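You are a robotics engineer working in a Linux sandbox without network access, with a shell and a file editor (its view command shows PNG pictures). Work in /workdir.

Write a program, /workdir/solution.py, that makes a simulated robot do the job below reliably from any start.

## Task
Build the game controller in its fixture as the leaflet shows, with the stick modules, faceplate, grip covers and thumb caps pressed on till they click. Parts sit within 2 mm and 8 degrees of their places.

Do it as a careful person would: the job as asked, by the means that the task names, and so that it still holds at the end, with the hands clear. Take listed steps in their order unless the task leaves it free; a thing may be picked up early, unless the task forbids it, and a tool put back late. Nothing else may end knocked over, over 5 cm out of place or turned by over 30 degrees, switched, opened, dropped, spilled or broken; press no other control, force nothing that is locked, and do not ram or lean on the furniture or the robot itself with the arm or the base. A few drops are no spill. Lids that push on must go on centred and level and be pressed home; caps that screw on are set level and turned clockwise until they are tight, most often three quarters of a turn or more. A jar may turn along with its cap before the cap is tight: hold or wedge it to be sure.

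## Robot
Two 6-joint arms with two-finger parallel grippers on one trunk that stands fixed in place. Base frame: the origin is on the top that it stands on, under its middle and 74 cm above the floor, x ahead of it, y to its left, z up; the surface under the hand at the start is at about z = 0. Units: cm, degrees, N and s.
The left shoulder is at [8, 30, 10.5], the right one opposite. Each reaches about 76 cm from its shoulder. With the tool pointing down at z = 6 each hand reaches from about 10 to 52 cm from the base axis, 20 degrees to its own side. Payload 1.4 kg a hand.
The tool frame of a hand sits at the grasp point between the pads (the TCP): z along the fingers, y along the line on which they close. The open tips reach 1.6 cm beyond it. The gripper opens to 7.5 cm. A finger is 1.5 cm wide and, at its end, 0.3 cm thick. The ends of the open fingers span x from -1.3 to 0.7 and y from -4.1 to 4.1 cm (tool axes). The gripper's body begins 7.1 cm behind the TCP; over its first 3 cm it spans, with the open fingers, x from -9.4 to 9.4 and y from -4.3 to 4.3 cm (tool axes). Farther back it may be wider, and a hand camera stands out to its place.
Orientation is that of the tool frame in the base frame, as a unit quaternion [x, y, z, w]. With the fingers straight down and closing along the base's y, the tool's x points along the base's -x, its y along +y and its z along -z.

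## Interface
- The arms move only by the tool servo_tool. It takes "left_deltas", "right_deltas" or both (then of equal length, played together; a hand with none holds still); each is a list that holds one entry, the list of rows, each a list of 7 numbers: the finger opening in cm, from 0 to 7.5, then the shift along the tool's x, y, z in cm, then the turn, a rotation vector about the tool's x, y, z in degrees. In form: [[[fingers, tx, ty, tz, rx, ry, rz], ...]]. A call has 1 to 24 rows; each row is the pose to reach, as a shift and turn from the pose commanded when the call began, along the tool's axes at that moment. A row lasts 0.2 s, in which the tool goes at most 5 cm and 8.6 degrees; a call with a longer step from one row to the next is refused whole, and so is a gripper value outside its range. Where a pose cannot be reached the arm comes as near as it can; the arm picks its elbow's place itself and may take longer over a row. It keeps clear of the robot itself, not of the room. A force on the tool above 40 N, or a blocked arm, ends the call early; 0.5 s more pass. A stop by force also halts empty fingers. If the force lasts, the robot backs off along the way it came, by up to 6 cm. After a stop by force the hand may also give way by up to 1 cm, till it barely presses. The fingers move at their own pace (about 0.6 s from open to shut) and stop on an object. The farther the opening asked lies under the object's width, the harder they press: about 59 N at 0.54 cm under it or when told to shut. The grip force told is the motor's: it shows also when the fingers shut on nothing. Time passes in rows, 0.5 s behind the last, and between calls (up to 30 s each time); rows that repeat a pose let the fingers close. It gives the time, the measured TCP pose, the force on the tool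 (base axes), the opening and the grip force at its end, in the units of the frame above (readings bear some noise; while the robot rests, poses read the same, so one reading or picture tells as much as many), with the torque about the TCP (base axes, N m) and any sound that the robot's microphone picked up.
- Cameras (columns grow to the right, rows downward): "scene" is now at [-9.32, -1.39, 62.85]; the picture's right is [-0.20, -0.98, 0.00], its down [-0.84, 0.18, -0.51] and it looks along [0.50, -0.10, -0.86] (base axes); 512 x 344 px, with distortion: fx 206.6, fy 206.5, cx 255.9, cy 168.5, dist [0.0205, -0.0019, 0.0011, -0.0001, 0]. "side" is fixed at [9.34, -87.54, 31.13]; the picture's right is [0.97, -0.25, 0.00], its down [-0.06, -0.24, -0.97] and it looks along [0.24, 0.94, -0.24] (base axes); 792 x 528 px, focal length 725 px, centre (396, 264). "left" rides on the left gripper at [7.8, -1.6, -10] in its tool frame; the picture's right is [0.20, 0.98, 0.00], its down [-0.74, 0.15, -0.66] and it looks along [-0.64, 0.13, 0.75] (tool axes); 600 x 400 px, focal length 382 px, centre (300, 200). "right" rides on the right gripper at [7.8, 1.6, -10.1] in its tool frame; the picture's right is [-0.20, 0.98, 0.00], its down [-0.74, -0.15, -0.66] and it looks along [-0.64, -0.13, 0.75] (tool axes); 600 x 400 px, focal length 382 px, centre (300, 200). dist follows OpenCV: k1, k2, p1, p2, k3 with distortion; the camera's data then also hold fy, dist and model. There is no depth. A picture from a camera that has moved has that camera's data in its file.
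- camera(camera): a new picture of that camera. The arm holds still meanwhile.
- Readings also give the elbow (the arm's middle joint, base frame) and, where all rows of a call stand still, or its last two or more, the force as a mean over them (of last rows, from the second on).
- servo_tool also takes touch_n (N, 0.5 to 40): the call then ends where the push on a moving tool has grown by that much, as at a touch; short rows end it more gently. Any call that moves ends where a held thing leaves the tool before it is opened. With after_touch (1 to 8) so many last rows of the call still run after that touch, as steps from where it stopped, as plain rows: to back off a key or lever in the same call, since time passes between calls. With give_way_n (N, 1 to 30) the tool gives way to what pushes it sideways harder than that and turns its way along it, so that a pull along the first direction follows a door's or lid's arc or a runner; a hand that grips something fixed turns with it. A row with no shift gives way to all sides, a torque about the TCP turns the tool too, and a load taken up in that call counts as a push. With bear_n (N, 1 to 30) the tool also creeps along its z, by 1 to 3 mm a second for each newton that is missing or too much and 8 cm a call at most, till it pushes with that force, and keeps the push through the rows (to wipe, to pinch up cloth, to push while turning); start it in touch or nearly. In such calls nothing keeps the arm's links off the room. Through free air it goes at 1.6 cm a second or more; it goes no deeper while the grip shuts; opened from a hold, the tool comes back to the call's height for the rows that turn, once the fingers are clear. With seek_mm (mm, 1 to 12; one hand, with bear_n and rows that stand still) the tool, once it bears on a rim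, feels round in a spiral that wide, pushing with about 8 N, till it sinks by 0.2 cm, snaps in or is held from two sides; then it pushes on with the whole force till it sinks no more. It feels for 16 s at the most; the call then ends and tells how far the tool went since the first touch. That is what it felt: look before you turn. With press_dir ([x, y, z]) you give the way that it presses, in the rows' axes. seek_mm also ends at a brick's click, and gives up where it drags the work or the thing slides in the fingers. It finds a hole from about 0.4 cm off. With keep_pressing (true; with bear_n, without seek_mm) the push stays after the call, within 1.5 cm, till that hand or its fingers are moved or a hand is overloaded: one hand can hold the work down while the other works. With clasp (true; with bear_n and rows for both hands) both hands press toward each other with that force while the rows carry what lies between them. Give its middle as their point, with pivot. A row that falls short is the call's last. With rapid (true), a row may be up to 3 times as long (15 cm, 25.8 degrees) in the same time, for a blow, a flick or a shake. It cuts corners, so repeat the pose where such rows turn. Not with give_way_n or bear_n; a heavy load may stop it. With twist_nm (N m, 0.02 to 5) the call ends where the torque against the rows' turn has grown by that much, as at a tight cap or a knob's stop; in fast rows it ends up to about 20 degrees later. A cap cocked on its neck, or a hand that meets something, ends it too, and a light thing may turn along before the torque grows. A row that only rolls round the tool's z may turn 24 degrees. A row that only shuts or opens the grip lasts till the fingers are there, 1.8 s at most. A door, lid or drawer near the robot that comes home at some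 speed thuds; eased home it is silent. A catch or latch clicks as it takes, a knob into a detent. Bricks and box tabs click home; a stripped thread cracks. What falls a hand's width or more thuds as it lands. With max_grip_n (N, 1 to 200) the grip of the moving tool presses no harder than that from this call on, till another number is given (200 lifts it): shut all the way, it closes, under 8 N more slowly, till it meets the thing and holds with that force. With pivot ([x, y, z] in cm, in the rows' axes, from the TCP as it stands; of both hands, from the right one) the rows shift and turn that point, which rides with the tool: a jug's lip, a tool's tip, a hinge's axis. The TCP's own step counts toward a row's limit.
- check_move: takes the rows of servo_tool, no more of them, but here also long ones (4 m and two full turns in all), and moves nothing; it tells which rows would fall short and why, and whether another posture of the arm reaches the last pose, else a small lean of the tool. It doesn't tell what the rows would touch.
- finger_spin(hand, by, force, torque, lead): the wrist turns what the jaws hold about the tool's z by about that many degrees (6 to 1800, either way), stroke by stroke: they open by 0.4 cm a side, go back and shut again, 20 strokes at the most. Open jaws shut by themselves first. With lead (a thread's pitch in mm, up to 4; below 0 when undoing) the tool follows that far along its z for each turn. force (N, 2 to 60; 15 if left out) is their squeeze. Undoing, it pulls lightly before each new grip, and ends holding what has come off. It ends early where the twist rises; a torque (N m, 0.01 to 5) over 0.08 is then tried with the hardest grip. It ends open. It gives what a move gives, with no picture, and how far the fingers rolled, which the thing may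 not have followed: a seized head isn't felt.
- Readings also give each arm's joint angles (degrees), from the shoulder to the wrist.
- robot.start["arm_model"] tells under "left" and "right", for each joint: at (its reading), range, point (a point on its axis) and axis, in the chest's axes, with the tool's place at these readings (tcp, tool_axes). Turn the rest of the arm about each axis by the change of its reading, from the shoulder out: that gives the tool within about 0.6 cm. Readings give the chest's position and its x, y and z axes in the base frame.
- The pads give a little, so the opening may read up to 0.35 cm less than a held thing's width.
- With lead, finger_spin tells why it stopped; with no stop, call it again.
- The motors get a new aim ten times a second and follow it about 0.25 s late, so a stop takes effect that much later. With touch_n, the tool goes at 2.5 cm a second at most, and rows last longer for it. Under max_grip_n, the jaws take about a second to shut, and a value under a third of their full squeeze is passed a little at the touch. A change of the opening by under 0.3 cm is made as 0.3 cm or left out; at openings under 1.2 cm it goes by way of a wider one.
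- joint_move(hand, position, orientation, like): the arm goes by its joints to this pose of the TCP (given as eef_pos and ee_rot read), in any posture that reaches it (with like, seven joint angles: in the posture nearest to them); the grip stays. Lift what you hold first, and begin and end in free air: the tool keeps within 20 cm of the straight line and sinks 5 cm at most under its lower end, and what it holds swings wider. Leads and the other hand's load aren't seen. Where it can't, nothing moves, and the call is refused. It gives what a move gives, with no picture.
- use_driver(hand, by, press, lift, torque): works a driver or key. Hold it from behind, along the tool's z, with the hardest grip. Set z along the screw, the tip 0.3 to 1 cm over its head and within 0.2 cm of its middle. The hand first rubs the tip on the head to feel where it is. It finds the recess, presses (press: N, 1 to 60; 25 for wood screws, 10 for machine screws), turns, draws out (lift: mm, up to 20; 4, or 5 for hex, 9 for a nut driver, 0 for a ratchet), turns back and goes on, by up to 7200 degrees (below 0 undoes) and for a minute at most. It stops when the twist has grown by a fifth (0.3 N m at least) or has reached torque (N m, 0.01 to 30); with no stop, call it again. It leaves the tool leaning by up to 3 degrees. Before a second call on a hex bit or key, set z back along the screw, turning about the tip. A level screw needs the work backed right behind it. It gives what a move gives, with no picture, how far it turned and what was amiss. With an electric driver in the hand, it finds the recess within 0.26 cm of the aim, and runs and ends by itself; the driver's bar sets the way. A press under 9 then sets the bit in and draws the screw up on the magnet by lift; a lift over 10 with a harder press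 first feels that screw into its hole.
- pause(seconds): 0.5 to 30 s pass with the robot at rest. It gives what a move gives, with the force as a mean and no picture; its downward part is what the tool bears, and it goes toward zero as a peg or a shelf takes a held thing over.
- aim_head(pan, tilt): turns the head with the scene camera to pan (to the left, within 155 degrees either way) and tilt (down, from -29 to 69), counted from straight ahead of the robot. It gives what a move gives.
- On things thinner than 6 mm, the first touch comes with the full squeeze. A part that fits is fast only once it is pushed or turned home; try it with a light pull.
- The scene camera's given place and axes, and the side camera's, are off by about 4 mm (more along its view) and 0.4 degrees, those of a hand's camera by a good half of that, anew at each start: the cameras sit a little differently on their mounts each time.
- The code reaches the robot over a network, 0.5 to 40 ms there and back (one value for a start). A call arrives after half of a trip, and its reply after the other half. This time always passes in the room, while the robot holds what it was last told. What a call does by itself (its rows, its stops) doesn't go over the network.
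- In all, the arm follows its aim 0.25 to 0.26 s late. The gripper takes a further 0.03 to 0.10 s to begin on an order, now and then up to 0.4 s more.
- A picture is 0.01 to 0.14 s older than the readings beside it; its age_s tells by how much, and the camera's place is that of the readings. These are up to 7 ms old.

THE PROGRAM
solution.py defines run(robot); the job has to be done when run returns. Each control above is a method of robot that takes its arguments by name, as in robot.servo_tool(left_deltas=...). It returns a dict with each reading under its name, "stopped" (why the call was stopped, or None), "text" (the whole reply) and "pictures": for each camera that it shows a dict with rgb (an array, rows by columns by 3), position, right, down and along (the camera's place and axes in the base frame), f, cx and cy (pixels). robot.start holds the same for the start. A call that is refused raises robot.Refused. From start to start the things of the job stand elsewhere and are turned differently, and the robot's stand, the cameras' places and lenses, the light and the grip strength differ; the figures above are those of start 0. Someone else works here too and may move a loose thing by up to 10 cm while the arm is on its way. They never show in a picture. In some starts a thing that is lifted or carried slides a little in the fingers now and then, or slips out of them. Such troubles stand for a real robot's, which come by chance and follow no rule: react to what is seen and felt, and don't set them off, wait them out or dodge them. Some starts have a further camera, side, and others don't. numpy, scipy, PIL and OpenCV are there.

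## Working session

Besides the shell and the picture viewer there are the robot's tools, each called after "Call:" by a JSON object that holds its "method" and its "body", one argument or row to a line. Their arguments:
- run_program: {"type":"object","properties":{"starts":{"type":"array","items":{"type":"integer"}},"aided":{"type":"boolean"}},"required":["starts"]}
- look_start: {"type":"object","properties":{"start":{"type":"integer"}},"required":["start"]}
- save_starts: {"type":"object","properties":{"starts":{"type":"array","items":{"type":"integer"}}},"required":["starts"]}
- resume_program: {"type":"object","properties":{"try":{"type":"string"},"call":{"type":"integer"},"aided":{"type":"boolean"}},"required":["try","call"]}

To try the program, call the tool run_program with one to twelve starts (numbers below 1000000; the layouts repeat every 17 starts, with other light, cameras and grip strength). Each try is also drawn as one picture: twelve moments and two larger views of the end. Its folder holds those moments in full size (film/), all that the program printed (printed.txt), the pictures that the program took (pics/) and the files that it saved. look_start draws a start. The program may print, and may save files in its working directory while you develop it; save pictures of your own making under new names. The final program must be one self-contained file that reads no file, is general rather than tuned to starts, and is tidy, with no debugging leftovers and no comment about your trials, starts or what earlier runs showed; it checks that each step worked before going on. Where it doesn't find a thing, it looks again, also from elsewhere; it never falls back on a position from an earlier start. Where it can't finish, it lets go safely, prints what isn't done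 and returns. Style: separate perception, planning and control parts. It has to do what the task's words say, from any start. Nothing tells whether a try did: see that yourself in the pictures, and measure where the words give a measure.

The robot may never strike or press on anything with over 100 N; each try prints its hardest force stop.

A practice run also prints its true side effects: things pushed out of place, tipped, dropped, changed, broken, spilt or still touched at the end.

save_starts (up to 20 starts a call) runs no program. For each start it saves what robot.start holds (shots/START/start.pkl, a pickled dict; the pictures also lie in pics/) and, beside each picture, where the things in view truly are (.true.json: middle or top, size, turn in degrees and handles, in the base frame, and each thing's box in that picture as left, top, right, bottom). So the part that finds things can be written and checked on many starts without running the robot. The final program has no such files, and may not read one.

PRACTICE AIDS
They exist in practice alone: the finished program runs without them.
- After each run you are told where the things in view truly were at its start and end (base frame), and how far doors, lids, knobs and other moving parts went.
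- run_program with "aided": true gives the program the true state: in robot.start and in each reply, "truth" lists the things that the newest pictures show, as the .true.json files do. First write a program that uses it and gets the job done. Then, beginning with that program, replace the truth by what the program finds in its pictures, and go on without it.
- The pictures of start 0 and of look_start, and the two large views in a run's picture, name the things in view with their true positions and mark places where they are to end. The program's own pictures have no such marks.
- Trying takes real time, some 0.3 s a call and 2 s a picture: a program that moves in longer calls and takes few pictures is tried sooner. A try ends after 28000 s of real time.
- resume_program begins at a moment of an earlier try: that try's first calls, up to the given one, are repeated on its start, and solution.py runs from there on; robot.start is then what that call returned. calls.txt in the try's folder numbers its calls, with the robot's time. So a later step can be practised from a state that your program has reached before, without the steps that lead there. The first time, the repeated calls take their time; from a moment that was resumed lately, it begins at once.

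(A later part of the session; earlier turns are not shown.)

```bash
cd /workdir; wc -l src/*; cat src/50_space.py src/55_grasps.py
```

```text
   261 src/10_geometry.py
   158 src/20_models.py
   162 src/25_parts.py
   270 src/30_fitting.py
   176 src/40_chain.py
   180 src/45_eyes.py
   117 src/47_world.py
   258 src/48_finding.py
   120 src/49_holding.py
   149 src/50_space.py
   209 src/55_grasps.py
   209 src/60_arm.py
   136 src/70_bench.py
   317 src/80_skills.py
   119 src/90_job.py
  2841 total
# =====================================================================================
# Planning, part 1: the room that the arms have
# =====================================================================================

DOWN = np.diag([-1.0, 1.0, -1.0])
PART_HEIGHT, OPEN = 2.0, 7.5


def finger_points():
    points = []
    for z in (TIP, 1.2, 0.8, 0.3, -0.3, -1.2, -2.2, -3.3, -5.2, -7.6):
        back, front, inner, outer = (np.interp(z, FINGER_SECTIONS[:, 0], column) for column in FINGER_SECTIONS.T[1:])
        count = 2 + int((front - back) / (0.35 if z > -1 else 1.2))
        points += [(x, y, z) for x in np.linspace(back, front, count) for y in (inner, outer)]
    return np.array(points)


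FINGER_POINTS = finger_points()
BODY_POINTS = np.array([(x, y, z) for z in (-7.1, -10.0, -13.0) for x in np.linspace(-9.4, 4.6, 6) for y in (-4.3, 0, 4.3)]
                       + [(x, y, z) for x, z in ((7.8, -8.5), (9.4, -10.0), (7.8, -11.6)) for y in (-3.0, 0, 3.0)])
HAND_BALLS = np.array([(x, y, -6.6, 1.1) for x in (-7, 0) for y in (-3.05, 3.05)] + [(0, 0, 0, 2.9), (-4.5, 0, -17, 3.6)])


def hand_points(opening):
    one = FINGER_POINTS + (0, opening / 2, 0)
    return np.vstack([one, one * (1, -1, 1)])


class Space:
    """One arm's room: the table's height map, grown by margins for fingers, hand and links, and the robot's body."""

    def __init__(self, arm, other, heights):
        coarse = heights.reshape(CELLS[0] // 5, 5, CELLS[1] // 5, 5).max((1, 3))
        self.close = cv2.dilate(heights, disc(2)), CELL
        self.near = cv2.dilate(coarse, disc(2)), COARSE
        self.far = cv2.dilate(coarse, disc(9)), COARSE
        tool, joints, _ = other.chain.forward(other.park)
        spine = np.vstack([joints[0] * (1, 1, 0), joints[1:4], tool[:3, 3]])
        self.arm, self.capsules = arm, [(np.zeros(3), np.array([0, 0, TALL]), 2.0), *zip(spine, spine[1:], (5, 5, 5, 11))]

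    @staticmethod
    def over(layer, points):
        """How far the lowest of each set of points is above a layer."""
        heights, size = layer
        return (points[..., 2] - heights[cells_of(points, size)]).min(-1)

    def gaps(self, q, tools, openings):
        """Roughly how far the arm keeps from the robot's body; far below zero if its bulk meets the things."""
        read, joints, axes = self.arm.chain.forward(q)
        motor = joints[..., 4:5, :] + 2.0 * self.arm.chain.motor_side * axes[..., 4:5, :]
        links = np.concatenate([joints[..., 2:, :], (joints[..., 1:3, :] + joints[..., 2:4, :]) / 2, motor], -2)
        balls = np.vstack([HAND_BALLS, np.r_[self.arm.calibration.mount[:3, 3] - (0.3, 0, 1), 2.1]])
        apart = np.multiply.outer(openings, np.r_[np.sign(HAND_BALLS[:, 1]), 0] / 2)
        hand = carried(read, balls[:, :3]) + apart[..., None] * read[..., None, :3, 1]
        base, shoulder, elbow = (joints[..., k:k + 1, :] for k in range(3))
        gaps = [distances(hand, a, b) - radius - balls[:, 3] for a, b, radius in
                [(base * (1, 1, 0), shoulder, 4.6), (shoulder, elbow, 4.7)] + self.capsules]
        gaps += [distances(links, a, b) - radius - 4.0 for a, b, radius in self.capsules]
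        true_links = links + (tools - read)[..., None, :3, 3]
        clear = (self.over(self.near, carried(tools, BODY_POINTS)) > 1.0) & (self.over(self.far, true_links) > 5.0)
        return np.where(clear, np.concatenate(gaps, -1).min(-1), -TALL)

    def is_free(self, q, opening=OPEN, load=(), margin=1.2):
        """Whether the arm, with the points of a load in its hand, has room to travel at these readings."""
        tools = self.arm.calibration.tool(q)
        points = carried(tools, np.vstack([hand_points(opening)[::3], *load]))
        room = np.minimum(self.over(self.near, points), points[..., 2].min(-1) - PART_HEIGHT)
        return (room > margin) & (self.gaps(q, tools, opening) > 2.5 * margin - 2)

    def routes(self, goal, load):
        """Ways to a goal through free air, as joint waypoints, the plainest first."""
        arm = self.arm

        def raised(q, height):
            lifted, reached = arm.calibration.joints(flat(z=height) @ arm.calibration.tool(q))
            return [lifted] if reached else []

        def drawn_in(q):
            return [np.r_[q[0], arm.park[1:5], q[5]]]

        def ways():
            yield []
            for height in (2, 4, 8):
                yield from (raised(arm.q, height) + raised(goal, height), raised(arm.q, height), raised(goal, height))
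            for out, back in product(([], raised(arm.q, 3)), ([], raised(goal, 3))):
                for between in (drawn_in(arm.q), drawn_in(goal), drawn_in(arm.q) + drawn_in(goal)):
                    yield out + between + back
            chance = np.random.default_rng(0)
            for k in range(400):
                near = [q + chance.uniform(0, 0.8) * (drawn_in(q)[0] - q) + chance.normal(0, 10, 6) for q in (arm.q, goal)]
                yield raised(arm.q, 2)[:k % 2] + list(np.clip(near, arm.chain.low + 5, arm.chain.high - 5)) + raised(goal, 2)[:k // 2 % 2]

        for way in ways():
            stops = np.array([arm.q, *way, goal])
            path = np.vstack([np.linspace(a, b, 2 + int(np.abs(b - a).max() / 1.5)) for a, b in zip(stops, stops[1:])])
            places = arm.calibration.tool(path)[:, :3, 3]
            from_ends = np.minimum(*(np.linalg.norm(places - places[k], axis=1) for k in (0, -1)))
            free = self.is_free(path, arm.width, load, np.minimum(from_ends / 4, 1.5))
            leaving = np.logical_and.accumulate(~free & (places[:, 2] - places[0, 2] >= 0.7 * from_ends))
            if (free | leaving | (from_ends < 1.0)).all():
                yield list(stops[1:])


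def attitudes(yaws, pitches, rolls=(0,)):
    """Tool orientations: turned from pointing down, and leaning away from the camera by the pitch."""
    return np.array([rot((0, 0, yaw)) @ rot((0, -pitch, 0)) @ rot((roll, 0, 0)) @ DOWN
                     for yaw in yaws for pitch in pitches for roll in rolls])


def viewpoints(arm, space, point, distances, turns, row=0.18):
    """Readings and tool poses at which the hand's camera has a point in front of the fingers."""
    sight = apply(arm.calibration.camera(), np.outer(distances, unit(np.array([0.0, -row, 1.0]))))
    tools = np.tile(np.eye(4), (len(turns), len(sight), 1, 1))
    tools[..., :3, :3] = turns[:, None]
    tools[..., :3, 3] = point - sight @ np.swapaxes(turns, 1, 2)
    q, reached = arm.calibration.joints(tools.reshape(-1, 4, 4))
    q, tools = q[reached], tools.reshape(-1, 4, 4)[reached]
    free = space.is_free(q)
    return q[free], tools[free]


def shown_well(view, cameras, points):
    """How well, from 0 to 1, cameras like this view's show points on the table."""
    offsets = points - cameras[:, None, :3, 3]
    local = offsets @ cameras[:, :3, :3]
    x, y = np.moveaxis(np.clip(view.project(local), 0, (view.width - 1, view.height - 1)).astype(int), -1, 0)
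    masked = grown(view.hidden | np.pad(np.zeros((view.height - 2, view.width - 2), bool), 1, constant_values=True), 12)
    return ~masked[y, x] * looks_from(-offsets)


def plan_survey(spaces, view, points, limit, chance):
    """Arms and readings for views that together show these points, each from two sides."""
    turns = attitudes(range(0, 360, 30), (-50, -35, -20, -5, 10), (-25, 0, 25))
    options, quality = [], []
    for (arm, space), point in product(spaces.items(), chance.permutation(points)[:70]):
        q, tools = viewpoints(arm, space, point, (22, 28, 34), turns[chance.random(len(turns)) < 0.4], row=0.3)
        cameras = tools @ arm.calibration.camera()
        chosen = chance.permutation(np.flatnonzero((cameras[:, 2, 2] < -0.5) & (tools[:, 2, 3] > 6)))[:10]
        options += [(arm, each) for each in q[chosen]]
        quality.append(shown_well(view, cameras[chosen], points))
    quality, need, plan = np.concatenate(quality), np.full(len(points), 2.0), []
    while options and len(plan) < limit:
        gains = (need ** 2 - np.maximum(need - quality, 0) ** 2).sum(1)
        best = gains.argmax()
        if gains[best] < 0.025 * len(points):
            break
        plan.append(options[best])
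        need, quality[best] = np.maximum(need - quality[best], 0), 0
    return plan
# =====================================================================================
# Planning, part 2: which arm takes a part, how, and where it puts it
# =====================================================================================

PAD_SPOT = np.array([0.02, 0.0, TIP - 0.25])
STEEPEST_LEAN = 53
LEANS = (*range(-180, 180, 10), -45, -35, 35, 45)
LOOSE_COST = 10.0


class Grasps:
    """Ways to pinch a shape: tool poses in the part's frame, each with a width and a cost.

    Loose ones leave it open how the part will sit in the fingers, and will only do for a detour.
    """

    def __init__(self, tools, widths, costs, loose=False):
        self.tools, self.widths, self.costs, self.loose = tools, widths, costs, loose

    def __getitem__(self, chosen):
        return Grasps(self.tools[chosen], self.widths[chosen], self.costs[chosen], self.loose)


@lru_cache(None)
def grasps_of(shape):
    """All the pinches of a shape, at any lean about the closing line, that keep the fingers off the rest of it."""
    body = np.concatenate([shape.mesh.edges[:, 0] * share + shape.mesh.edges[:, 1] * (1 - share) for share in (0, 0.3, 0.5, 0.7)])
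    options = []
    for x, y, direction, width, heights, handicap in shape.pinches:
        flips = (0, 180) if len(shape.turns) == 1 else (0,)
        for height, flip, lean, offset in product(heights, flips, LEANS, (0, -0.3, 0.3)):
            turn = rot((0, 0, direction - 90 + flip)) @ rot((0, -lean, 0)) @ DOWN
            tool = pose((x, y, height), turn) @ pose(-PAD_SPOT - (offset, 0, 0))
            along, across, deep = apply(inv(tool), body).T
            back, front, outer = (np.interp(deep, FINGER_SECTIONS[:, 0], FINGER_SECTIONS[:, k]) for k in (1, 2, 4))
            beside = np.abs(across) - width / 2
            struck = (beside > 0.15) & (beside < outer + 0.8) & (deep < TIP + 0.15) & (along > back - 0.15) & (along < front + 0.15)
            if not struck.any():
                options.append((tool, width, handicap + 2 * (height - heights[0]) + 3 * abs(offset)))
    return Grasps(*map(np.array, zip(*options)))


def loose_grasps(thing):
    """Ways to clamp a thing across its middle as it lies, from whichever side."""
    options = []
    for turn, height in product(attitudes(range(0, 360, 15), (-45, *range(-35, 36, 10), 45)), (0, 0.3)):
        across = (apply(thing.at, thing.shape.hull) - thing.middle) @ turn[:, 1]
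        spot = thing.middle + turn[:, 1] * (across.max() + across.min()) / 2 + (0, 0, height)
        options.append((inv(thing.at) @ pose(spot, turn) @ pose(-PAD_SPOT), np.ptp(across), LOOSE_COST + 2 * height))
    grasps = Grasps(*map(np.array, zip(*options)), loose=True)
    return grasps[grasps.widths < OPEN - 1.2]


def handling_costs(arm, space, tools, openings, rise, gap):
    """How awkward it is to come down from a rise to each tool pose; infinite where it can't be done."""
    shape, tools = tools.shape[:-2], tools.reshape(-1, 4, 4)
    openings = np.broadcast_to(openings, shape).ravel()
    costs, gaps = np.full((2, len(tools)), np.inf)
    left = np.flatnonzero((tools[:, 2, 2] < -np.cos(STEEPEST_LEAN * DEG)) & (np.abs(tools[:, 2, 1]) < 0.5))
    for height in (rise, 0):
        q, reached = arm.calibration.joints(flat(z=height) @ tools[left], 5.0)
        left, q = left[reached], q[reached]
        gaps[left] = np.minimum(gaps[left], space.gaps(q, flat(z=height) @ tools[left], openings[left]))
        left, q = left[gaps[left] > -1.5], q[gaps[left] > -1.5]
    points = carried(tools[left], hand_points(0))
    points += tools[left, None, :3, 1] * openings[left, None, None] * np.repeat([0.5, -0.5], len(FINGER_POINTS))[:, None]
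    room, wide_room = (space.over(layer, points) for layer in (space.close, space.near))
    pitch = np.arcsin(-tools[left, 2, 0]) / DEG
    slack, bend = np.minimum(q - arm.chain.low, arm.chain.high - q).min(1), q[:, 2] - arm.chain.low[2]
    body_room = space.over(space.near, carried(tools[left], BODY_POINTS))
    awkward = (((pitch + 8) / 20) ** 2 + (tools[left, 2, 1] / 0.15) ** 2 + np.maximum(15 - slack, 0) / 5
               + np.maximum(0.3 - room, 0) * 4 + 0.5 * (wide_room < 0) + np.maximum(3 - body_room, 0) / 2
               + np.maximum(4.5 - gaps[left], 0) + np.maximum(20 - bend, 0) / 4)
    costs[left] = np.where(room > gap, awkward, np.inf)
    return costs.reshape(shape)


def pick_costs(arm, space, places, grasps):
    """Costs, by place and grasp, of taking a part there, and the openings with which to come down."""
    tools = places[:, None] @ grasps.tools
    costs, openings = np.full((2,) + tools.shape[:2], np.inf)
    for play, handicap in ((1.2, 0), (0.85, 3), (0.5, 10)):
        blocked = np.isinf(costs)
        openings = np.where(blocked, grasps.widths + play, openings)
        costs[blocked] = handling_costs(arm, space, tools[blocked], openings[blocked], 3.0, 0.12) + handicap
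    return costs, openings


def seat_costs(arm, space, seats, step, grasps):
    """Costs, by seat and grasp, of bringing a part into it, or at least into what guides it."""
    def down_to(height):
        return handling_costs(arm, space, (flat(z=height) @ seats)[:, None] @ grasps.tools, grasps.widths + 0.5, step.entry + 2.0, 0.08)

    if step.clicks or step.entry - 0.3 < step.release:
        return down_to(step.release)
    return np.minimum(down_to(step.release), down_to(step.entry - 0.3) + 2.0)


def free_spots(heights, shape, arms, count):
    """Flat, empty places on the table or a tray, as handy to both arms as there are."""
    coarse = heights.reshape(CELLS[0] // 5, 5, CELLS[1] // 5, 5).max((1, 3))
    room = disc(int((shape.size / 2 + 2.0) / COARSE))
    free = (cv2.dilate(coarse, room) - cv2.erode(coarse, room) < 0.05) & (coarse < TRAY_FLOOR + 0.05) & (GROUND[..., 0] > 15)
    reach = np.max([np.abs(np.linalg.norm(GROUND[..., :2] - arm.chain.points[0, :2], axis=-1) - 30) for arm in arms], 0)
    found = peaks(np.where(free, -reach, -np.inf), count, 8)
    return [GROUND[row, column] + (0, 0, coarse[row, column]) for column, row in found if free[row, column]]


class Move:
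    """An arm's grasp of a thing in its place, and the thing's next pose: in its seat, or else on a detour."""

    def __init__(self, cost, arm, place, grasp, opening, goal, detour):
        self.cost, self.arm, self.place, self.grasp, self.opening = cost, arm, place, grasp, opening
        self.goal, self.detour, self.tool = goal, detour, place @ grasp.tools


class Planner:
    """Finds the best next move of a thing toward a step's seat."""

    DETOUR = 4.0

    def __init__(self, world, spaces, thing, step, handicaps, loosely):
        self.world, self.spaces, self.thing, self.shape, self.handicaps = world, spaces, thing, thing.shape, handicaps
        self.firm, self.seats = grasps_of(self.shape), world.fixture @ step.seat @ self.shape.turns
        self.grasps, self.places = (loose_grasps(thing), thing.at[None]) if loosely else (self.firm, levelled(thing) @ self.shape.turns)
        self.picks = {arm: pick_costs(arm, space, self.places, self.grasps) for arm, space in spaces.items()}
        self.seatings = {arm: seat_costs(arm, space, self.seats, step, self.firm) * 1.5 + self.firm.costs for arm, space in spaces.items()}

    def move_with(self, arm, onward, goals, detour):
        """The best move of an arm, given the costs after the pick by goal and grasp."""
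        costs, openings = self.picks[arm]
        total = costs + onward.min(0) + self.handicaps(arm, self.grasps)
        turn, grasp = np.unravel_index(total.argmin(), total.shape)
        goal = goals[onward[:, grasp].argmin()]
        return Move(total.min(), arm, self.places[turn], self.grasps[grasp], openings[turn, grasp], goal, detour)

    def handiest_arm(self):
        """The arm that will most likely take the thing."""
        def awkwardness(arm):
            direct = self.move_with(arm, self.seatings[arm], self.seats, False).cost
            reach = np.linalg.norm(self.thing.middle - arm.chain.points[0])
            return min(direct, self.picks[arm][0].min() + 2 * self.DETOUR, 100 + abs(reach - 35))

        return min(self.spaces, key=awkwardness)

    def rule_out(self, move):
        """Drops the picks that turn an arm's hand about as this move does."""
        tools = self.places[:, None] @ self.grasps.tools
        self.picks[move.arm][0][np.einsum("...ij,ij->...", tools[..., :3, :3], move.tool[:3, :3]) > 2.985] = np.inf

    def best(self):
        moves = [self.move_with(arm, onward, self.seats, False) for arm, onward in self.seatings.items() if not self.grasps.loose]
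        if all(move.cost > 2 * self.DETOUR + 2 for move in moves) and len(self.grasps.costs):
            moves += self.detours()
        return min((move for move in moves if np.isfinite(move.cost)), key=lambda move: move.cost, default=None)

    def raising_costs(self, places):
        """How awkward it would be to stand the thing up from each of these lying poses."""
        grasps = self.firm[self.firm.tools[:, 2, 2] < -0.1]
        costs = [pick_costs(arm, space, places, grasps)[0] + 30 * (1 + grasps.tools[:, 2, 2]) for arm, space in self.spaces.items()]
        return np.min(costs, (0, 2), initial=50.0) + self.DETOUR

    def detours(self):
        """Moves that put the thing down in a better place, upright if that can be done, else more upright."""
        spots = free_spots(self.world.heights(self.thing), self.shape, self.spaces, 5)
        places = np.array([flat(*spot, yaw) @ self.shape.rests[0] for spot in spots for yaw in range(0, 360, 30)]).reshape(-1, 4, 4)
        after = np.full(len(places), np.inf)
        for arm, seating in self.seatings.items():
            fit = np.isfinite(seating).any(0)
            costs = pick_costs(arm, self.spaces[arm], places, self.firm[fit])[0] + seating[:, fit].min(0)
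            after = np.minimum(after, costs.min(1, initial=np.inf))
        if self.shape.round:
            after = np.repeat(after.reshape(-1, 12).min(1), 12)
        if np.isinf(after).all():
            return []
        axes = np.array([(1, 0, 0), (-1, 0, 0), (0, 1, 0), (0, -1, 0)])
        for lean in range(0, max(int(tilt_of(self.thing.at)) - 35, 1), 10):
            leaning, onward, moves = [], [], []
            for axis in axes[:4 if lean else 1]:
                leaning.append(places @ self.shape.leaning(lean * axis))
                falls = lean > self.shape.tipping_angle(axis) - 6
                onward.append(lean / 3 + (self.raising_costs(places @ self.shape.leaning(90 * axis)) if falls else after))
            leaning, onward = np.concatenate(leaning), np.concatenate(onward)
            for arm, space in self.spaces.items():
                able = np.isfinite(self.picks[arm][0]).any(0)
                costs = np.full((len(leaning), len(able)), np.inf)
                costs[:, able] = handling_costs(arm, space, leaning[:, None] @ self.grasps.tools[able], self.grasps.widths[able] + 1.2, 3.0, 0.12)
                moves.append(self.move_with(arm, 0.5 * costs + onward[:, None] + self.grasps.costs + self.DETOUR, leaning, True))
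            if any(np.isfinite(move.cost) for move in moves):
                return moves
        return []


def plan_push(spaces, point):
    """The arm and tool pose with which shut fingers best push a point down, and where they touch in the tool frame."""
    turns = attitudes(range(0, 360, 15), range(-30, 41, 10))
    touches = np.array([(np.clip(-3 * turn[2, 0], -0.5, 0.5), 0, TIP) for turn in turns])
    tools = np.array([pose(point - turn @ touch, turn) for turn, touch in zip(turns, touches)])
    costs = {arm: handling_costs(arm, space, flat(z=0.4) @ tools, 0.0, 2.5, 0.1) + 8 * tools[:, 2, 0] ** 2 for arm, space in spaces.items()}
    arm = min(costs, key=lambda arm: costs[arm].min())
    best = costs[arm].argmin()
    return (arm, tools[best], touches[best]) if np.isfinite(costs[arm][best]) else None


def levelled(thing):
    """A thing's pose; a round one is spun about its own axis till its y is level."""
    if not thing.shape.round or tilt_of(thing.at) < 3:
        return thing.at
    return thing.at @ flat(yaw=np.arctan2(thing.at[2, 1], thing.at[2, 0]) / DEG)
```

```bash
cd /workdir; cat src/80_skills.py
```

```text
# =====================================================================================
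# Control, part 3: taking parts, putting them down and seating them
# =====================================================================================

GRIP_N, CLICK_FORCES = 30.0, (12, 20, 26, 32)


class Assembler(Bench):
    """What an arm can do with a part."""

    def __init__(self, robot):
        super().__init__(robot)
        self.hold, self.tried, self.pushed = None, [], False

    def clicked(self):
        """Whether a click was heard since the present part was last taken."""
        return any(arm.clicks for arm in self.arms)

    def forget_clicks(self):
        for arm in self.arms:
            arm.clicks = 0

    def is_guided(self, thing, step):
        return step.guides(inv(self.world.fixture) @ thing.at)

    def is_home(self, thing, step):
        return self.clicked() if step.clicks else step.holds(inv(self.world.fixture) @ thing.at)

    def look_closely(self, arm, thing):
        """Up to two pictures of a thing from different sides."""
        place, turns = thing.middle, attitudes(range(0, 360, 15), range(-40, 51, 10), (-25, 0, 25))
        q, tools = viewpoints(arm, self.space(arm), place, np.array((13, 16, 20, 26, 33)) + 0.4 * thing.shape.size, turns, row=0.25)
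        eyes = (tools @ arm.calibration.camera())[:, :3, 3] - place
        sides = unit(eyes)
        sights = place + np.linspace(0.06, 0.8, 30)[:, None] * eyes[:, None]
        hidden = Space.over((self.world.heights(thing), CELL), sights) < 0
        merit = -0.05 * np.linalg.norm(eyes, axis=1) - 3 * np.maximum(0.72 - sides[:, 2], 0) - 2 * hidden
        merit += self.chance.normal(0, 0.03, len(q))
        views = []
        for _ in range(min(10, len(q))):
            apart = [np.minimum(np.linalg.norm(sides - unit(view.camera[:3, 3] - place), axis=1), 0.7) for view in views]
            best = np.argmax(merit + 2 * sum(apart) - 0.004 * np.abs(q - arm.q).max(1))
            merit[np.abs(q - q[best]).max(1) < 15] -= 10
            with suppress(Trouble):
                self.go(arm, q[best])
                views.append(arm.look())
            if len(views) == 2:
                break
        return views

    def inspect(self, thing, step, least, trusted=True):
        """Finds a thing's exact pose from close by. Says if it is there; if not, it is forgotten.

        A trusted thing needs less evidence if it is found just where it was known to be.
        """
        world, shape = self.world, thing.shape
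        at_seat = np.linalg.norm(thing.middle - apply(world.fixture @ step.seat, shape.middle)) < 2.0
        arm = self.working if at_seat and self.working else self.planner(thing, step).handiest_arm()
        views = self.look_closely(arm, thing) or self.look_closely(self.other(arm), thing)
        found = Search(world, views, thing, thing.middle, 1.0).examine(shape, thing.middle)
        LOG('inspect', round(found.score, 2), found.middle - thing.middle, round(tilt_of(found.at), 1))  #D
        if at_seat and views:
            sights = [sight_in_seat(view, world, thing, step) for view in views]
            if np.mean([sight.score for sight in sights]) > max(found.score - 0.1, 0.4):
                found, least = max(sights, key=lambda sight: sight.score), 0.4
        agrees = np.linalg.norm(found.middle - thing.middle) < 0.3 and turned_apart(shape, found.at, thing.at) < 15
        if found.score < min(least, 0.36 if agrees and trusted else 1.0):
            world.loose.remove(thing)
            return False
        thing.at, thing.doubt = found.at, found.doubt
        return True

    def handicaps(self, arm, grasps):
        """Extra costs for grasps like those already tried in this step."""
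        costs = np.zeros(len(grasps.costs))
        for move in self.tried:
            if move.arm is arm:
                costs += 1.0 + 3.0 * (np.einsum("kij,ij->k", grasps.tools[:, :3, :3], move.grasp.tools[:3, :3]) > 2.9)
        return costs

    def planner(self, thing, step, loosely=False):
        return Planner(self.world, {arm: self.space(arm, thing) for arm in self.arms}, thing, step, self.handicaps, loosely)

    def vet(self, planner, best):
        """The best of a planner's moves with its cost and the opening with which to go there, unless none beats the one given.

        Where the hand comes near the robot's body, the robot is asked too. Narrow fingers need less room there.
        """
        for _ in range(25):
            move = planner.best()
            if move is None or move.cost >= best[0]:
                break
            arm = move.arm
            self.take_turn(arm)
            for handicap, opening in ((0, move.opening + 1.0), (1.5, move.grasp.widths + 1.1), (5, move.grasp.widths + 0.6)):
                opening = min(float(opening), OPEN)
                arm.set_fingers(opening)
                gap = planner.spaces[arm].gaps(arm.calibration.joints(move.tool)[0], move.tool, opening)
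                hindrance = 0 if gap > 4.5 else arm.hindrance(move.tool)
                LOG('MOVE', move.arm.side, round(move.cost, 1), planner.thing.middle, 'pitch', round(np.arcsin(-move.tool[2, 0]) / DEG), 'w', round(float(move.grasp.widths), 2), 'LOOSE' * move.grasp.loose, round(opening, 1), 'gap', round(float(gap), 1), hindrance, move.goal[:2, 3] if move.detour else '', round(tilt_of(move.goal)))  #D
                best = min(best, (move.cost + handicap + 5 * hindrance, move, opening), key=lambda option: option[0])
                if hindrance == 0:
                    break
            if best[0] == move.cost:
                break
            planner.rule_out(move)
        return best

    def plan(self, thing, step):
        """The best move toward the seat, and the opening with which to go there."""
        best = self.vet(self.planner(thing, step), (np.inf, None, None))
        if best[0] > 2 * LOOSE_COST and not thing.shape.round:
            best = self.vet(self.planner(thing, step, loosely=True), best)
        if np.isinf(best[0]):
            raise Trouble("no way was found to take the %s" % thing.shape.name)
        return best[1:]

    def sight_again(self, thing, least):
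        """The pose of a thing under the hand, by a new picture that has to give at least this much support."""
        at, support = follow_up(self.working.look(), self.world, thing)
        LOG('follow', round(support, 2), offset_between(thing.at, at), apply(inv(self.working.tool()) @ at, thing.shape.middle), self.working.opening)  #D
        if support < least:
            self.world.mirages.append(Thing(thing.shape, thing.at))
            raise Trouble("the %s is not seen where it was" % thing.shape.name)
        thing.at = at
        return at

    def come_down(self, thing, move, opening):
        """Brings the fingers round a thing by sight. They stay wide where there is room; narrow ones are eased past its top."""
        arm, grasp, spot = move.arm, inv(thing.at) @ move.tool, pose(PAD_SPOT)
        top = apply(thing.at, thing.shape.hull)[:, 2].max()
        level, rise = np.array([top, max(top, PART_HEIGHT) + 0.8]) - lowest(move.tool, FINGERTIPS)
        self.go(arm, arm.calibration.nearest_joints(flat(z=rise) @ move.tool), opening)
        tool = self.sight_again(thing, 0.38) @ grasp
        if Space.over(self.space(arm, thing).near, apply(tool, hand_points(opening))) < 0:
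            arm.set_fingers(min(move.opening, opening))
        arm.trim(spot, flat(z=rise) @ tool @ spot, (0.15, 0.15, 0.6, 3, 3, 3))
        if arm.opening < move.grasp.widths + 1.0:
            arm.shift_to(flat(z=level + 0.6) @ tool, 1.0)
            arm.trim(spot, flat(z=level) @ tool @ spot, (0.06, 0.06, 0.15, 3, 3, 3), 0.35, 8)
            arm.dip(apply(tool, PAD_SPOT), 0.5)
            LOG('EASED', twist_of(inv(flat(z=level) @ tool @ spot) @ arm.tool() @ spot))  #D
        arm.shift_to(flat(z=0.08) @ tool, 1.0)
        tool = self.sight_again(thing, 0.27) @ grasp
        for slack in (0.07, 0.11, 0.18):
            arm.trim(spot, tool @ spot, (slack, slack, slack, 1.5, 1.5, 1.5))

    def pick(self, thing, move, opening):
        """Grips a thing and lifts it."""
        arm, shape = move.arm, thing.shape
        self.come_down(thing, move, opening)
        arm.set_fingers(shape.squeeze * move.grasp.widths if shape.squeeze < 1 else 0.0, max_grip_n=GRIP_N)
        LOG('grip', arm.width, float(move.grasp.widths), arm.reply[arm.side + '_grasp_force'])  #D
        hold = Hold(arm, thing, move.grasp, arm.look(), self.world)
        LOG('hold', round(hold.support, 2), twist_of(hold.pose @ move.grasp.tools))  #D
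        if not (arm.width > 0.3 if move.grasp.loose else -0.5 < arm.width - hold.width < 0.3 and hold.support > 0.3):
            arm.set_fingers(move.opening)
            raise Trouble("the fingers missed the %s" % shape.name)
        self.hold = hold
        self.forget_clicks()
        if shape.stand and thing.at[2, 3] > shape.stand:
            raise_to(self.world.mounts, STAND_ROOM, thing.at)
        arm.rise(PART_HEIGHT + 0.8, 2.0)

    def carry(self, at):
        """Brings the held thing to a pose."""
        hold, arm = self.hold, self.hold.arm
        q, reached = arm.calibration.joints(at @ inv(hold.pose), 2.0)
        if not reached:
            raise Trouble("the %s can't be brought there as it is held" % hold.shape.name)
        self.travel(arm, q, arm.opening, hold, 3.0)

    def observe(self):
        """Looks at the fixture and at what is held. Returns the fixture's pose as the arm reckons it."""
        view, hold = self.working.look(), self.hold
        fixture = sight_fixture(view, self.world, [(hold.mesh, view.tool @ hold.pose)])
        hold.track(view, [(self.world.assembly(), fixture)])
        return fixture

    def let_go(self, play):
        hold, arm = self.hold, self.hold.arm
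        hold.thing.at, self.hold = arm.tool() @ hold.pose, None
        arm.set_fingers(max(hold.width, arm.width) + play)
        arm.rise(3.0)

    def lower(self, points, height):
        """Dips till the lowest of these points of the tool frame is at a height, or something is met."""
        arm, stalled = self.working, False
        for _ in range(9):
            left = lowest(arm.tool(), points) - height
            if left < 0.12:
                break
            depth = np.clip(left, 0.35, 0.5)
            stalls = arm.dip(apply(arm.tool(), points.mean(0)), depth + 0.3 * stalled) < 0.5 * depth
            if stalls and (stalled or left < 0.22):
                break
            stalled = stalls

    def put_down(self, spot):
        hold, arm = self.hold, self.hold.arm
        self.carry(flat(z=PART_HEIGHT + 0.8) @ spot)
        with suppress(Trouble):
            hold.track(arm.look(), neighbours(self.world, spot[:3, 3], hold.shape.size + 6, hold.thing))
        arm.shift_to(flat(z=0.4) @ spot @ inv(hold.pose), 1.0)
        self.lower(apply(hold.pose, hold.shape.hull), lowest(spot, hold.shape.hull) - 0.5)
        self.let_go(1.2)

    def line_up(self, seat, step):
        """Trims the held part by sight till it hangs a dip above its seat's entry. Returns the seat's pose."""
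        hold, arm = self.hold, self.hold.arm
        radius = step.shape.size / 2 * DEG
        tolerance = np.array((0.03, 0.03, 0.16, *[min(1.2, 0.06 / radius)] * 2, 30 if step.shape.round else min(1.2, 0.03 / radius)))
        for slack in np.linspace(1, 2.5, 12):
            goal = self.observe() @ seat
            error = twist_of(inv(goal) @ arm.tool() @ hold.pose)
            tool, lean = flat(z=step.entry + 0.4) @ goal @ inv(hold.pose), np.abs(error[3:5]).max()
            if lean > 8 and handling_costs(arm, self.space(arm, hold.thing), tool, hold.width, 1.0, -0.2) > 7:
                raise Trouble("the %s has turned too far in the fingers" % hold.shape.name)
            if error[2] > step.entry + 1.0 or lean > 3:
                arm.shift_to(tool, 1.0)
            elif arm.trim(hold.pose, flat(z=step.entry) @ goal, slack * tolerance, 0.3):
                break
        return goal

    def insert(self, step, seat):
        """Lets the held part into a seat, given in the fixture's frame, and lets go. A firm part that clicks is pressed first.

        Where the part comes down on the seat's rim, that shows by how much its height in the fingers was misjudged.
        """
        hold, arm, soft = self.hold, self.hold.arm, step.shape.squeeze < 1
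        self.carry(self.world.fixture @ flat(z=step.entry + 2.0) @ seat)
        for _ in range(5):
            goal = self.line_up(seat, step)
            self.lower(hold.pose[None, :3, 3], goal[2, 3] + (0.2 if soft else -0.2 if step.clicks else step.release - 0.06))
            tool = inv(self.observe()) @ arm.tool()
            off = twist_of(inv(seat) @ tool @ hold.pose)
            across, depth = np.hypot(*off[:2]), step.entry - off[2]
            grounded = Space.over(self.space(arm, hold.thing).close, apply(self.world.fixture @ tool, hand_points(hold.width))) < 0.05
            LOG('LOWERED', off, step.entry, Space.over(self.space(arm, hold.thing).close, apply(self.world.fixture @ tool, hand_points(hold.width))).round(2))  #D
            if not step.clicks:
                done = across < 0.2 and depth > (0.11 if grounded else np.clip(step.entry - step.release - 0.12, 0.11, 0.36))
            elif soft:
                done = self.clicked() or across < (0.25 if depth > 0.3 else 0.15)
            else:
                done = self.clicked() or across < 0.2 and depth > -0.1 and arm.press(goal[:3, 3], CLICK_FORCES)
            if done:
                return self.let_go(0.5)
            if step.clicks and not soft and depth > step.entry + 0.15:
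                break
            if abs(depth) < 0.36 and not (soft or grounded):
                hold.misjudged(0.75 * depth)
            arm.rise(1.5)
        raise Trouble("the %s does not go in" % hold.shape.name)

    def check(self, thing, step):
        """Says if a thing that the hand has just left is plainly seen in its seat."""
        self.working.set_fingers(OPEN)
        sight = sight_in_seat(self.working.look(), self.world, thing, step)
        if sight.score < 0.5 or not self.is_guided(sight, step):
            return False
        thing.at, thing.doubt = sight.at, sight.doubt
        return True

    def push_home(self, thing, step):
        """Pushes down on a part in its seat with shut fingers: till it clicks, or lightly if it is not to click."""
        self.pushed = True
        for point in step.pushes:
            point = apply(inv(self.world.fixture) @ thing.at, point)
            push = plan_push({arm: self.space(arm) for arm in self.arms}, apply(self.world.fixture, point))
            if push is None or self.is_home(thing, step):
                continue
            arm, tool, touch = push
            self.go(arm, arm.calibration.nearest_joints(flat(z=2.0) @ tool), 3.0)
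            fixture = sight_fixture(arm.look(), self.world, [(thing.shape.mesh, thing.at)])
            goal = pose(apply(fixture, point), tool[:3, :3])
            arm.set_fingers(0.0, max_grip_n=GRIP_N)
            arm.shift_to(flat(z=0.5) @ goal @ pose(-touch), 1.0)
            arm.trim(pose(touch), goal, (0.06, 0.06, 0.15, 5, 5, 5), 0.35, 8)
            self.lower(touch[None], goal[2, 3] - step.entry - 0.2)
            LOG('PUSH', apply(arm.tool(), touch) - goal[:3, 3])  #D
            if not self.is_home(thing, step):
                arm.press(goal[:3, 3], CLICK_FORCES if step.clicks else (6,))
            LOG('PUSHED', self.clicked(), apply(arm.tool(), touch) - goal[:3, 3])  #D
            arm.rise(3.0)
            if not step.clicks:
                self.check(thing, step)

    def set_aside(self):
        """Puts what the hand holds on a free spot, upright if it is held about so."""
        hold, arm = self.hold, self.hold.arm
        arm.rise(1.5)
        at = arm.tool() @ hold.pose
        lying = hold.shape.rests[0] if tilt_of(at) < 30 else pose(rotation=at[:3, :3])
        lying = flat(z=-lowest(lying, np.vstack([hold.shape.hull, apply(inv(hold.pose), hand_points(hold.width))]))) @ lying
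        spots = free_spots(self.world.heights(hold.thing), hold.shape, [arm], 8)
        places = np.array([flat(*spot, yaw) @ lying for spot in spots for yaw in range(0, 360, 30)]).reshape(-1, 4, 4)
        costs = handling_costs(arm, self.space(arm, hold.thing), flat(z=0.3) @ places @ inv(hold.pose), hold.width + 1.2, 3.0, 0.0)
        if np.isinf(costs).all():
            raise Trouble("there is no room to put the %s down" % hold.shape.name)
        costs += 0.1 * np.linalg.norm(places[:, :3, 3] - at[:3, 3], axis=1) + self.chance.normal(0, 0.3, len(costs))
        self.put_down(places[costs.argmin()])

    def free_hand(self):
        """After a trouble: sets down whatever the working hand still holds, and clears the hand."""
        arm = self.working
        for _ in range(3):
            if self.hold and not arm.lost and not self.clicked():
                with suppress(Trouble):
                    self.set_aside()
        if self.hold:
            self.hold.thing.at = arm.tool() @ self.hold.pose
            self.world.loose.remove(self.hold.thing)
            self.hold = None
        if arm:
            with suppress(Trouble):
                arm.set_fingers(max(arm.opening, arm.width + 0.5))
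                arm.rise(3.0)
```

```bash
cd /workdir; cat src/49_holding.py src/90_job.py
```

```text
# =====================================================================================
# Perception, part 6: a part in the hand, and its seat
# =====================================================================================


def neighbours(world, place, reach, without=None):
    """Meshes and poses of the known things that come near a place."""
    return [(mesh, at) for mesh, at in world.items(without) + [(TRAY, tray) for tray in world.trays]
            if np.linalg.norm(at[:2, 3] - place[:2]) < 0.7 * mesh.size + reach]


def follow_up(view, world, thing):
    """The pose of a thing that may have shifted a little over the table, and its edges' support."""
    others, fits = neighbours(world, thing.middle, thing.shape.size + 2, thing), []
    for across, stages in ((0.1, Fit.FINE), (0.4, Fit.ROUGH)):
        doubt = thing.doubt + level_doubt(thing.at, across, 0.02, 0.1, 10 * across)
        fits += locate([view], thing.shape.mesh, thing.at, doubt, others, stages)[2]
    fit = fits[1] if fits[1].support > fits[0].support + 0.03 else fits[0]
    return view.camera @ fit.at, fit.support


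def paint_shares(view, shape, mesh, poses, others):
    """For poses of a mesh in the camera's frame: the pixels that show it, and how like the shape's paints all pixels look."""
    x0, y0, x1, y1 = window = view.window(np.vstack([apply(at, mesh.points) for at in poses]), 2)
    if x1 <= x0 or y1 <= y0:
        raise Trouble("the %s is out of sight" % shape.name)
    drawings = (Drawing(view, [(mesh, at)] + in_camera(view, others), window, view.up) for at in poses)
    masks = [(drawing.owners[drawing.face] == 0) & ~view.hidden[y0:y1, x0:x1] for drawing in drawings]
    return masks, np.max([likeness(view.tones[y0:y1, x0:x1], paint) for paint in shape.paints], 0)


class Hold:
    """A thing between an arm's fingers, with its pose in the tool frame."""

    def __init__(self, arm, thing, grasp, view, world):
        """The view shows the fingers shut on the thing while that still stands where it stood."""
        self.arm, self.thing, self.shape, self.width = arm, thing, thing.shape, arm.width if grasp.loose else float(grasp.widths)
        self.mesh = self.shape.mesh.moved(np.diag([self.shape.squeeze, 1, 1, 1]))
        turns = inv(view.tool) @ thing.at @ self.shape.turns
        was = turns[np.argmax(np.einsum("kij,ji->k", turns[:, :3, :3], grasp.tools[:3, :3]))]
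        pad = pose(PAD_SPOT)
        free = twist_of(inv(pad) @ was @ grasp.tools @ pad) * (1, 0, 1, 0, 1, 0)
        self.pose = pad @ step_of(free) @ inv(pad) @ inv(grasp.tools)
        doubt = level_doubt(view.tool @ self.pose, 0.15, 0.02, 0.1, 0.1) + self.pad_doubt(spread(0, 0, 0, 0.7, 1.5, 1.0))
        fit = self.fit(view, neighbours(world, thing.middle, self.shape.size + 2, thing), doubt, Fit.ROUGH)
        self.pose = self.first_pose = view.mount @ fit.at
        self.support = fit.support

    def pad_doubt(self, covariance):
        return carried_doubt(inv(self.pose) @ pose(PAD_SPOT), covariance)

    def fit(self, view, others, doubt, stages):
        return Fit(view, self.mesh, inv(view.mount) @ self.pose, doubt, in_camera(view, others), stages)

    def track(self, view, others):
        """Looks whether the thing sits in the fingers as it did, and finds its new pose if it has slid."""
        if self.arm.width < self.width - 0.6:
            self.arm.lost = True
            raise Trouble("the %s is no longer in the fingers" % self.shape.name)
        least = spread(0.01, 0.01, 0.01, 0.2, 0.2, 0.2)
        sinking = np.r_[0.4 * view.tool[2, :3] * (1, 0, 1), 0, 0, 0]
        still = self.fit(view, others, self.pad_doubt(least), Fit.FINE[1:])
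        doubt, best = self.pad_doubt(least + spread(0.1, 0, 0.1, 0, 6, 0) + np.outer(sinking, sinking)), 0.12
        for slid in [self.fit(view, others, doubt, stages) for stages in (Fit.FINE, Fit.WIDE)]:
            (old, new), like = paint_shares(view, self.shape, self.mesh, (still.at, slid.at), others)
            paint = ((like - 0.5) * (new * 1.0 - old)).sum() / max((new != old).sum(), 20)
            slide = twist_of(inv(still.at) @ slid.at)
            gain = slid.support - still.support + 0.15 * paint - 0.005 * slide @ np.linalg.solve(doubt, slide)
            if gain > best and paint > -0.3:
                self.pose, best = view.mount @ slid.at, gain
                LOG('SLID', round(still.support, 2), round(slid.support, 2), round(paint, 2), slide)  #D
        LOG('track', round(still.support, 2))  #D
        moved = twist_of(pose(-PAD_SPOT) @ self.pose @ inv(self.first_pose) @ pose(PAD_SPOT))
        if np.linalg.norm(moved[:3]) > 0.8 or abs(moved[4]) > 25:
            raise Trouble("the %s has slid too far in the fingers" % self.shape.name)

    def misjudged(self, height):
        """Notes that the thing is higher than was thought. It is taken to lie on the same line of sight, whose length a picture tells poorly."""
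        sight = unit(self.arm.calibration.camera()[:3, 3] - apply(self.pose, self.shape.middle))
        shift = pose(sight * height / max(self.arm.tool()[2, :3] @ sight, 0.7))
        self.pose, self.first_pose = shift @ self.pose, shift @ self.first_pose

    def points(self):
        """Points of the thing, in the tool frame."""
        corners = self.shape.hull[::max(1, len(self.shape.hull) // 24)]
        return apply(self.pose, np.vstack([corners, corners / 2]))


def sight_fixture(view, world, others):
    """The fixture's pose by this picture, in the frame in which the arm reckoned its camera."""
    seen = inv(view.camera) @ world.fixture
    fit = Fit(view, world.assembly(), seen, carried_doubt(inv(seen), 4 * CAMERA_DOUBT), in_camera(view, others), Fit.ROUGH)
    if fit.support < 0.35:
        raise Trouble("the fixture is not seen where it was")
    SHOW(view, fit)  #D
    return view.camera @ fit.at


def sight_in_seat(view, world, thing, step):
    """The thing as it lies in a step's seat by this picture, home or stuck on the way, with a score that tells if it is there at all."""
    shape, fixture = thing.shape, sight_fixture(view, world, [(thing.shape.mesh, thing.at)])
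    others, seat = [(world.assembly(), fixture)], inv(view.camera) @ fixture @ step.nearest_seat(inv(world.fixture) @ thing.at)

    def sight(start, doubt, handicap):
        fit = Fit(view, shape.mesh, seat @ start, doubt, in_camera(view, others), Fit.ROUGH)
        (shown,), like = paint_shares(view, shape, shape.mesh, [fit.at], others)
        paint = like[shown].sum() / max(shown.sum(), 50)
        found = Thing(shape, world.fixture @ inv(fixture) @ view.camera @ fit.at, fit.covariance, fit.support * min(paint / 0.6, 1.0) - handicap)
        found.log = fit, paint  #D
        return found

    heights, lean = np.arange(0.45, step.entry - 0.15, 0.45), min(12, 30 / shape.size)
    loosely = spread(0.08, 0.08, 0.3, lean / 2, lean / 2, 3)
    sights = [sight(flat(), spread(0.04, 0.04, 0.3, 2, 2, 3), 0)] + [sight(flat(z=height), loosely, 0.08) for height in heights]
    if max(found.score for found in sights) < 0.55:
        leans = [rot(rot((0, 0, side)) @ (lean, 0, 0)) for side in range(0, 360, 90)]
        sights += [sight(pose((0, 0, height + 0.1), turn), loosely, 0.1) for height in heights for turn in leans]
    best = max(sights, key=lambda found: found.score).log  #D
    SHOW(view, best[0]); LOG('CHECK', round(best[0].support, 2), round(best[1], 2), twist_of(inv(seat) @ best[0].at), np.array([found.score for found in sights]))  #D
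    return max(sights, key=lambda found: found.score)
# =====================================================================================
# The job
# =====================================================================================

MISHAPS = (Trouble, ValueError, IndexError, cv2.error)


class Job(Assembler):
    """Goes through the leaflet, and sets things right when a step fails."""

    def prepare(self):
        self.get_bearings()
        for arm in self.arms:
            self.calibrate(arm)
        views = self.look_over(self.world.search_area(self.arms), 24)
        self.survey = views  #D
        self.world.trays = find_trays(views)
        identify(self.world, views, self.missing())
        LOG('missing', [shape.name for shape in self.missing()])  #D

    def missing(self):
        """The shapes of the parts whose places are not known."""
        shapes = [step.shape for step in STEPS]
        for thing in self.world.loose + self.world.seated:
            if thing.shape in shapes:
                shapes.remove(thing.shape)
        return shapes

    def search(self, shape, last, radius, afresh):
        """Looks for a shape round where it last was, or with no radius for all that is missing, everywhere."""
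        area, self.world.hints = self.world.search_area(self.arms), []
        if radius:
            near = last.middle
            views = self.look_over(area[np.linalg.norm(area[:, :2] - near[:2], axis=1) < radius], radius // 2)
            identify(self.world, views, [shape], near, radius)
        else:
            views = self.look_over(area, 24)
            if afresh:
                self.world.loose, self.world.mirages = [], []
            identify(self.world, views, self.missing())
        LOG('SEARCHED', radius, [thing.middle for thing in self.world.loose if thing.shape is shape], [(thing.middle, round(thing.score, 2)) for thing in self.world.hints if thing.shape is shape])  #D

    def find(self, step, last):
        """A loose part for a step, seen from close by. The one last worked on comes before its twin."""
        world, shape = self.world, step.shape
        if last in world.loose and self.inspect(last, step, 0.5):
            return last
        twins = list(world.loose)
        for level, radius in enumerate((13, 25, None, None) if last else (0, None, None)):
            if radius != 0:
                self.search(shape, last, radius, level == (3 if last else 2))
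            least = 0.5 if radius is not None else 0.45
            hints = sorted((hint for hint in world.hints if hint.shape is shape), key=lambda hint: -hint.score)
            things = [thing for thing in world.loose if thing.shape is shape and (thing not in twins or radius is None)]
            for thing in things:
                if self.inspect(thing, step, least):
                    return thing
            for hint in islice((hint for hint in hints if not any(overlap(hint, other) for other in world.loose)), 3):
                world.loose.append(hint)
                if self.inspect(hint, step, least, False):
                    return hint
        return None

    def advance(self, thing, step):
        """Takes a thing one move nearer to its seat. Says if it got there, and then pushes it home if need be."""
        if not self.is_guided(thing, step) or self.pushed and not self.is_home(thing, step):
            self.pushed = False
            move, opening = self.plan(thing, step)
            self.tried.append(move)
            self.pick(thing, move, opening)
            if move.detour:
                self.put_down(move.goal)
                return False
            self.insert(step, inv(self.world.fixture) @ move.goal)
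            if not (step.clicks and self.clicked() or self.check(thing, step)):
                return False
        self.push_home(thing, step)
        return True

    def do(self, step):
        """Seats a step's part, looking anew after each move that did not get it there."""
        world, self.tried, self.pushed = self.world, [], False
        self.forget_clicks()
        thing = next((thing for thing in world.loose if thing.shape is step.shape), None)
        for _ in range(12):
            try:
                before = thing and thing.at
                thing = self.find(step, thing)
                if thing is None:
                    break
                if before is not None:
                    thing.keep_way_up(before)
                arrived = self.advance(thing, step)
            except MISHAPS as mishap:
                LOG('MISHAP', traceback.format_exc() if not isinstance(mishap, Trouble) else '')  #D
                print("Starting again on the %s: %s" % (step.shape.name, mishap))
                self.free_hand()
                arrived = False
            if arrived and self.is_home(thing, step):
                thing.at = world.fixture @ step.nearest_seat(inv(world.fixture) @ thing.at)
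                world.loose.remove(thing)
                world.seated.append(thing)
                return
        raise Trouble("the %s %s" % (step.shape.name, "could not be seated" if thing else "was not found"))


def run(robot):
    job, left = Job(robot), list(STEPS)
    try:
        job.prepare()
        while left:
            job.do(left[0])
            left.pop(0)
        print("Done: all parts are seated.")
    except MISHAPS as mishap:
        print("Stopped, as %s. Not done: %s." % (mishap, ", ".join(step.shape.name for step in left)))
    if job.working:
        with suppress(Trouble):
            job.park()
```

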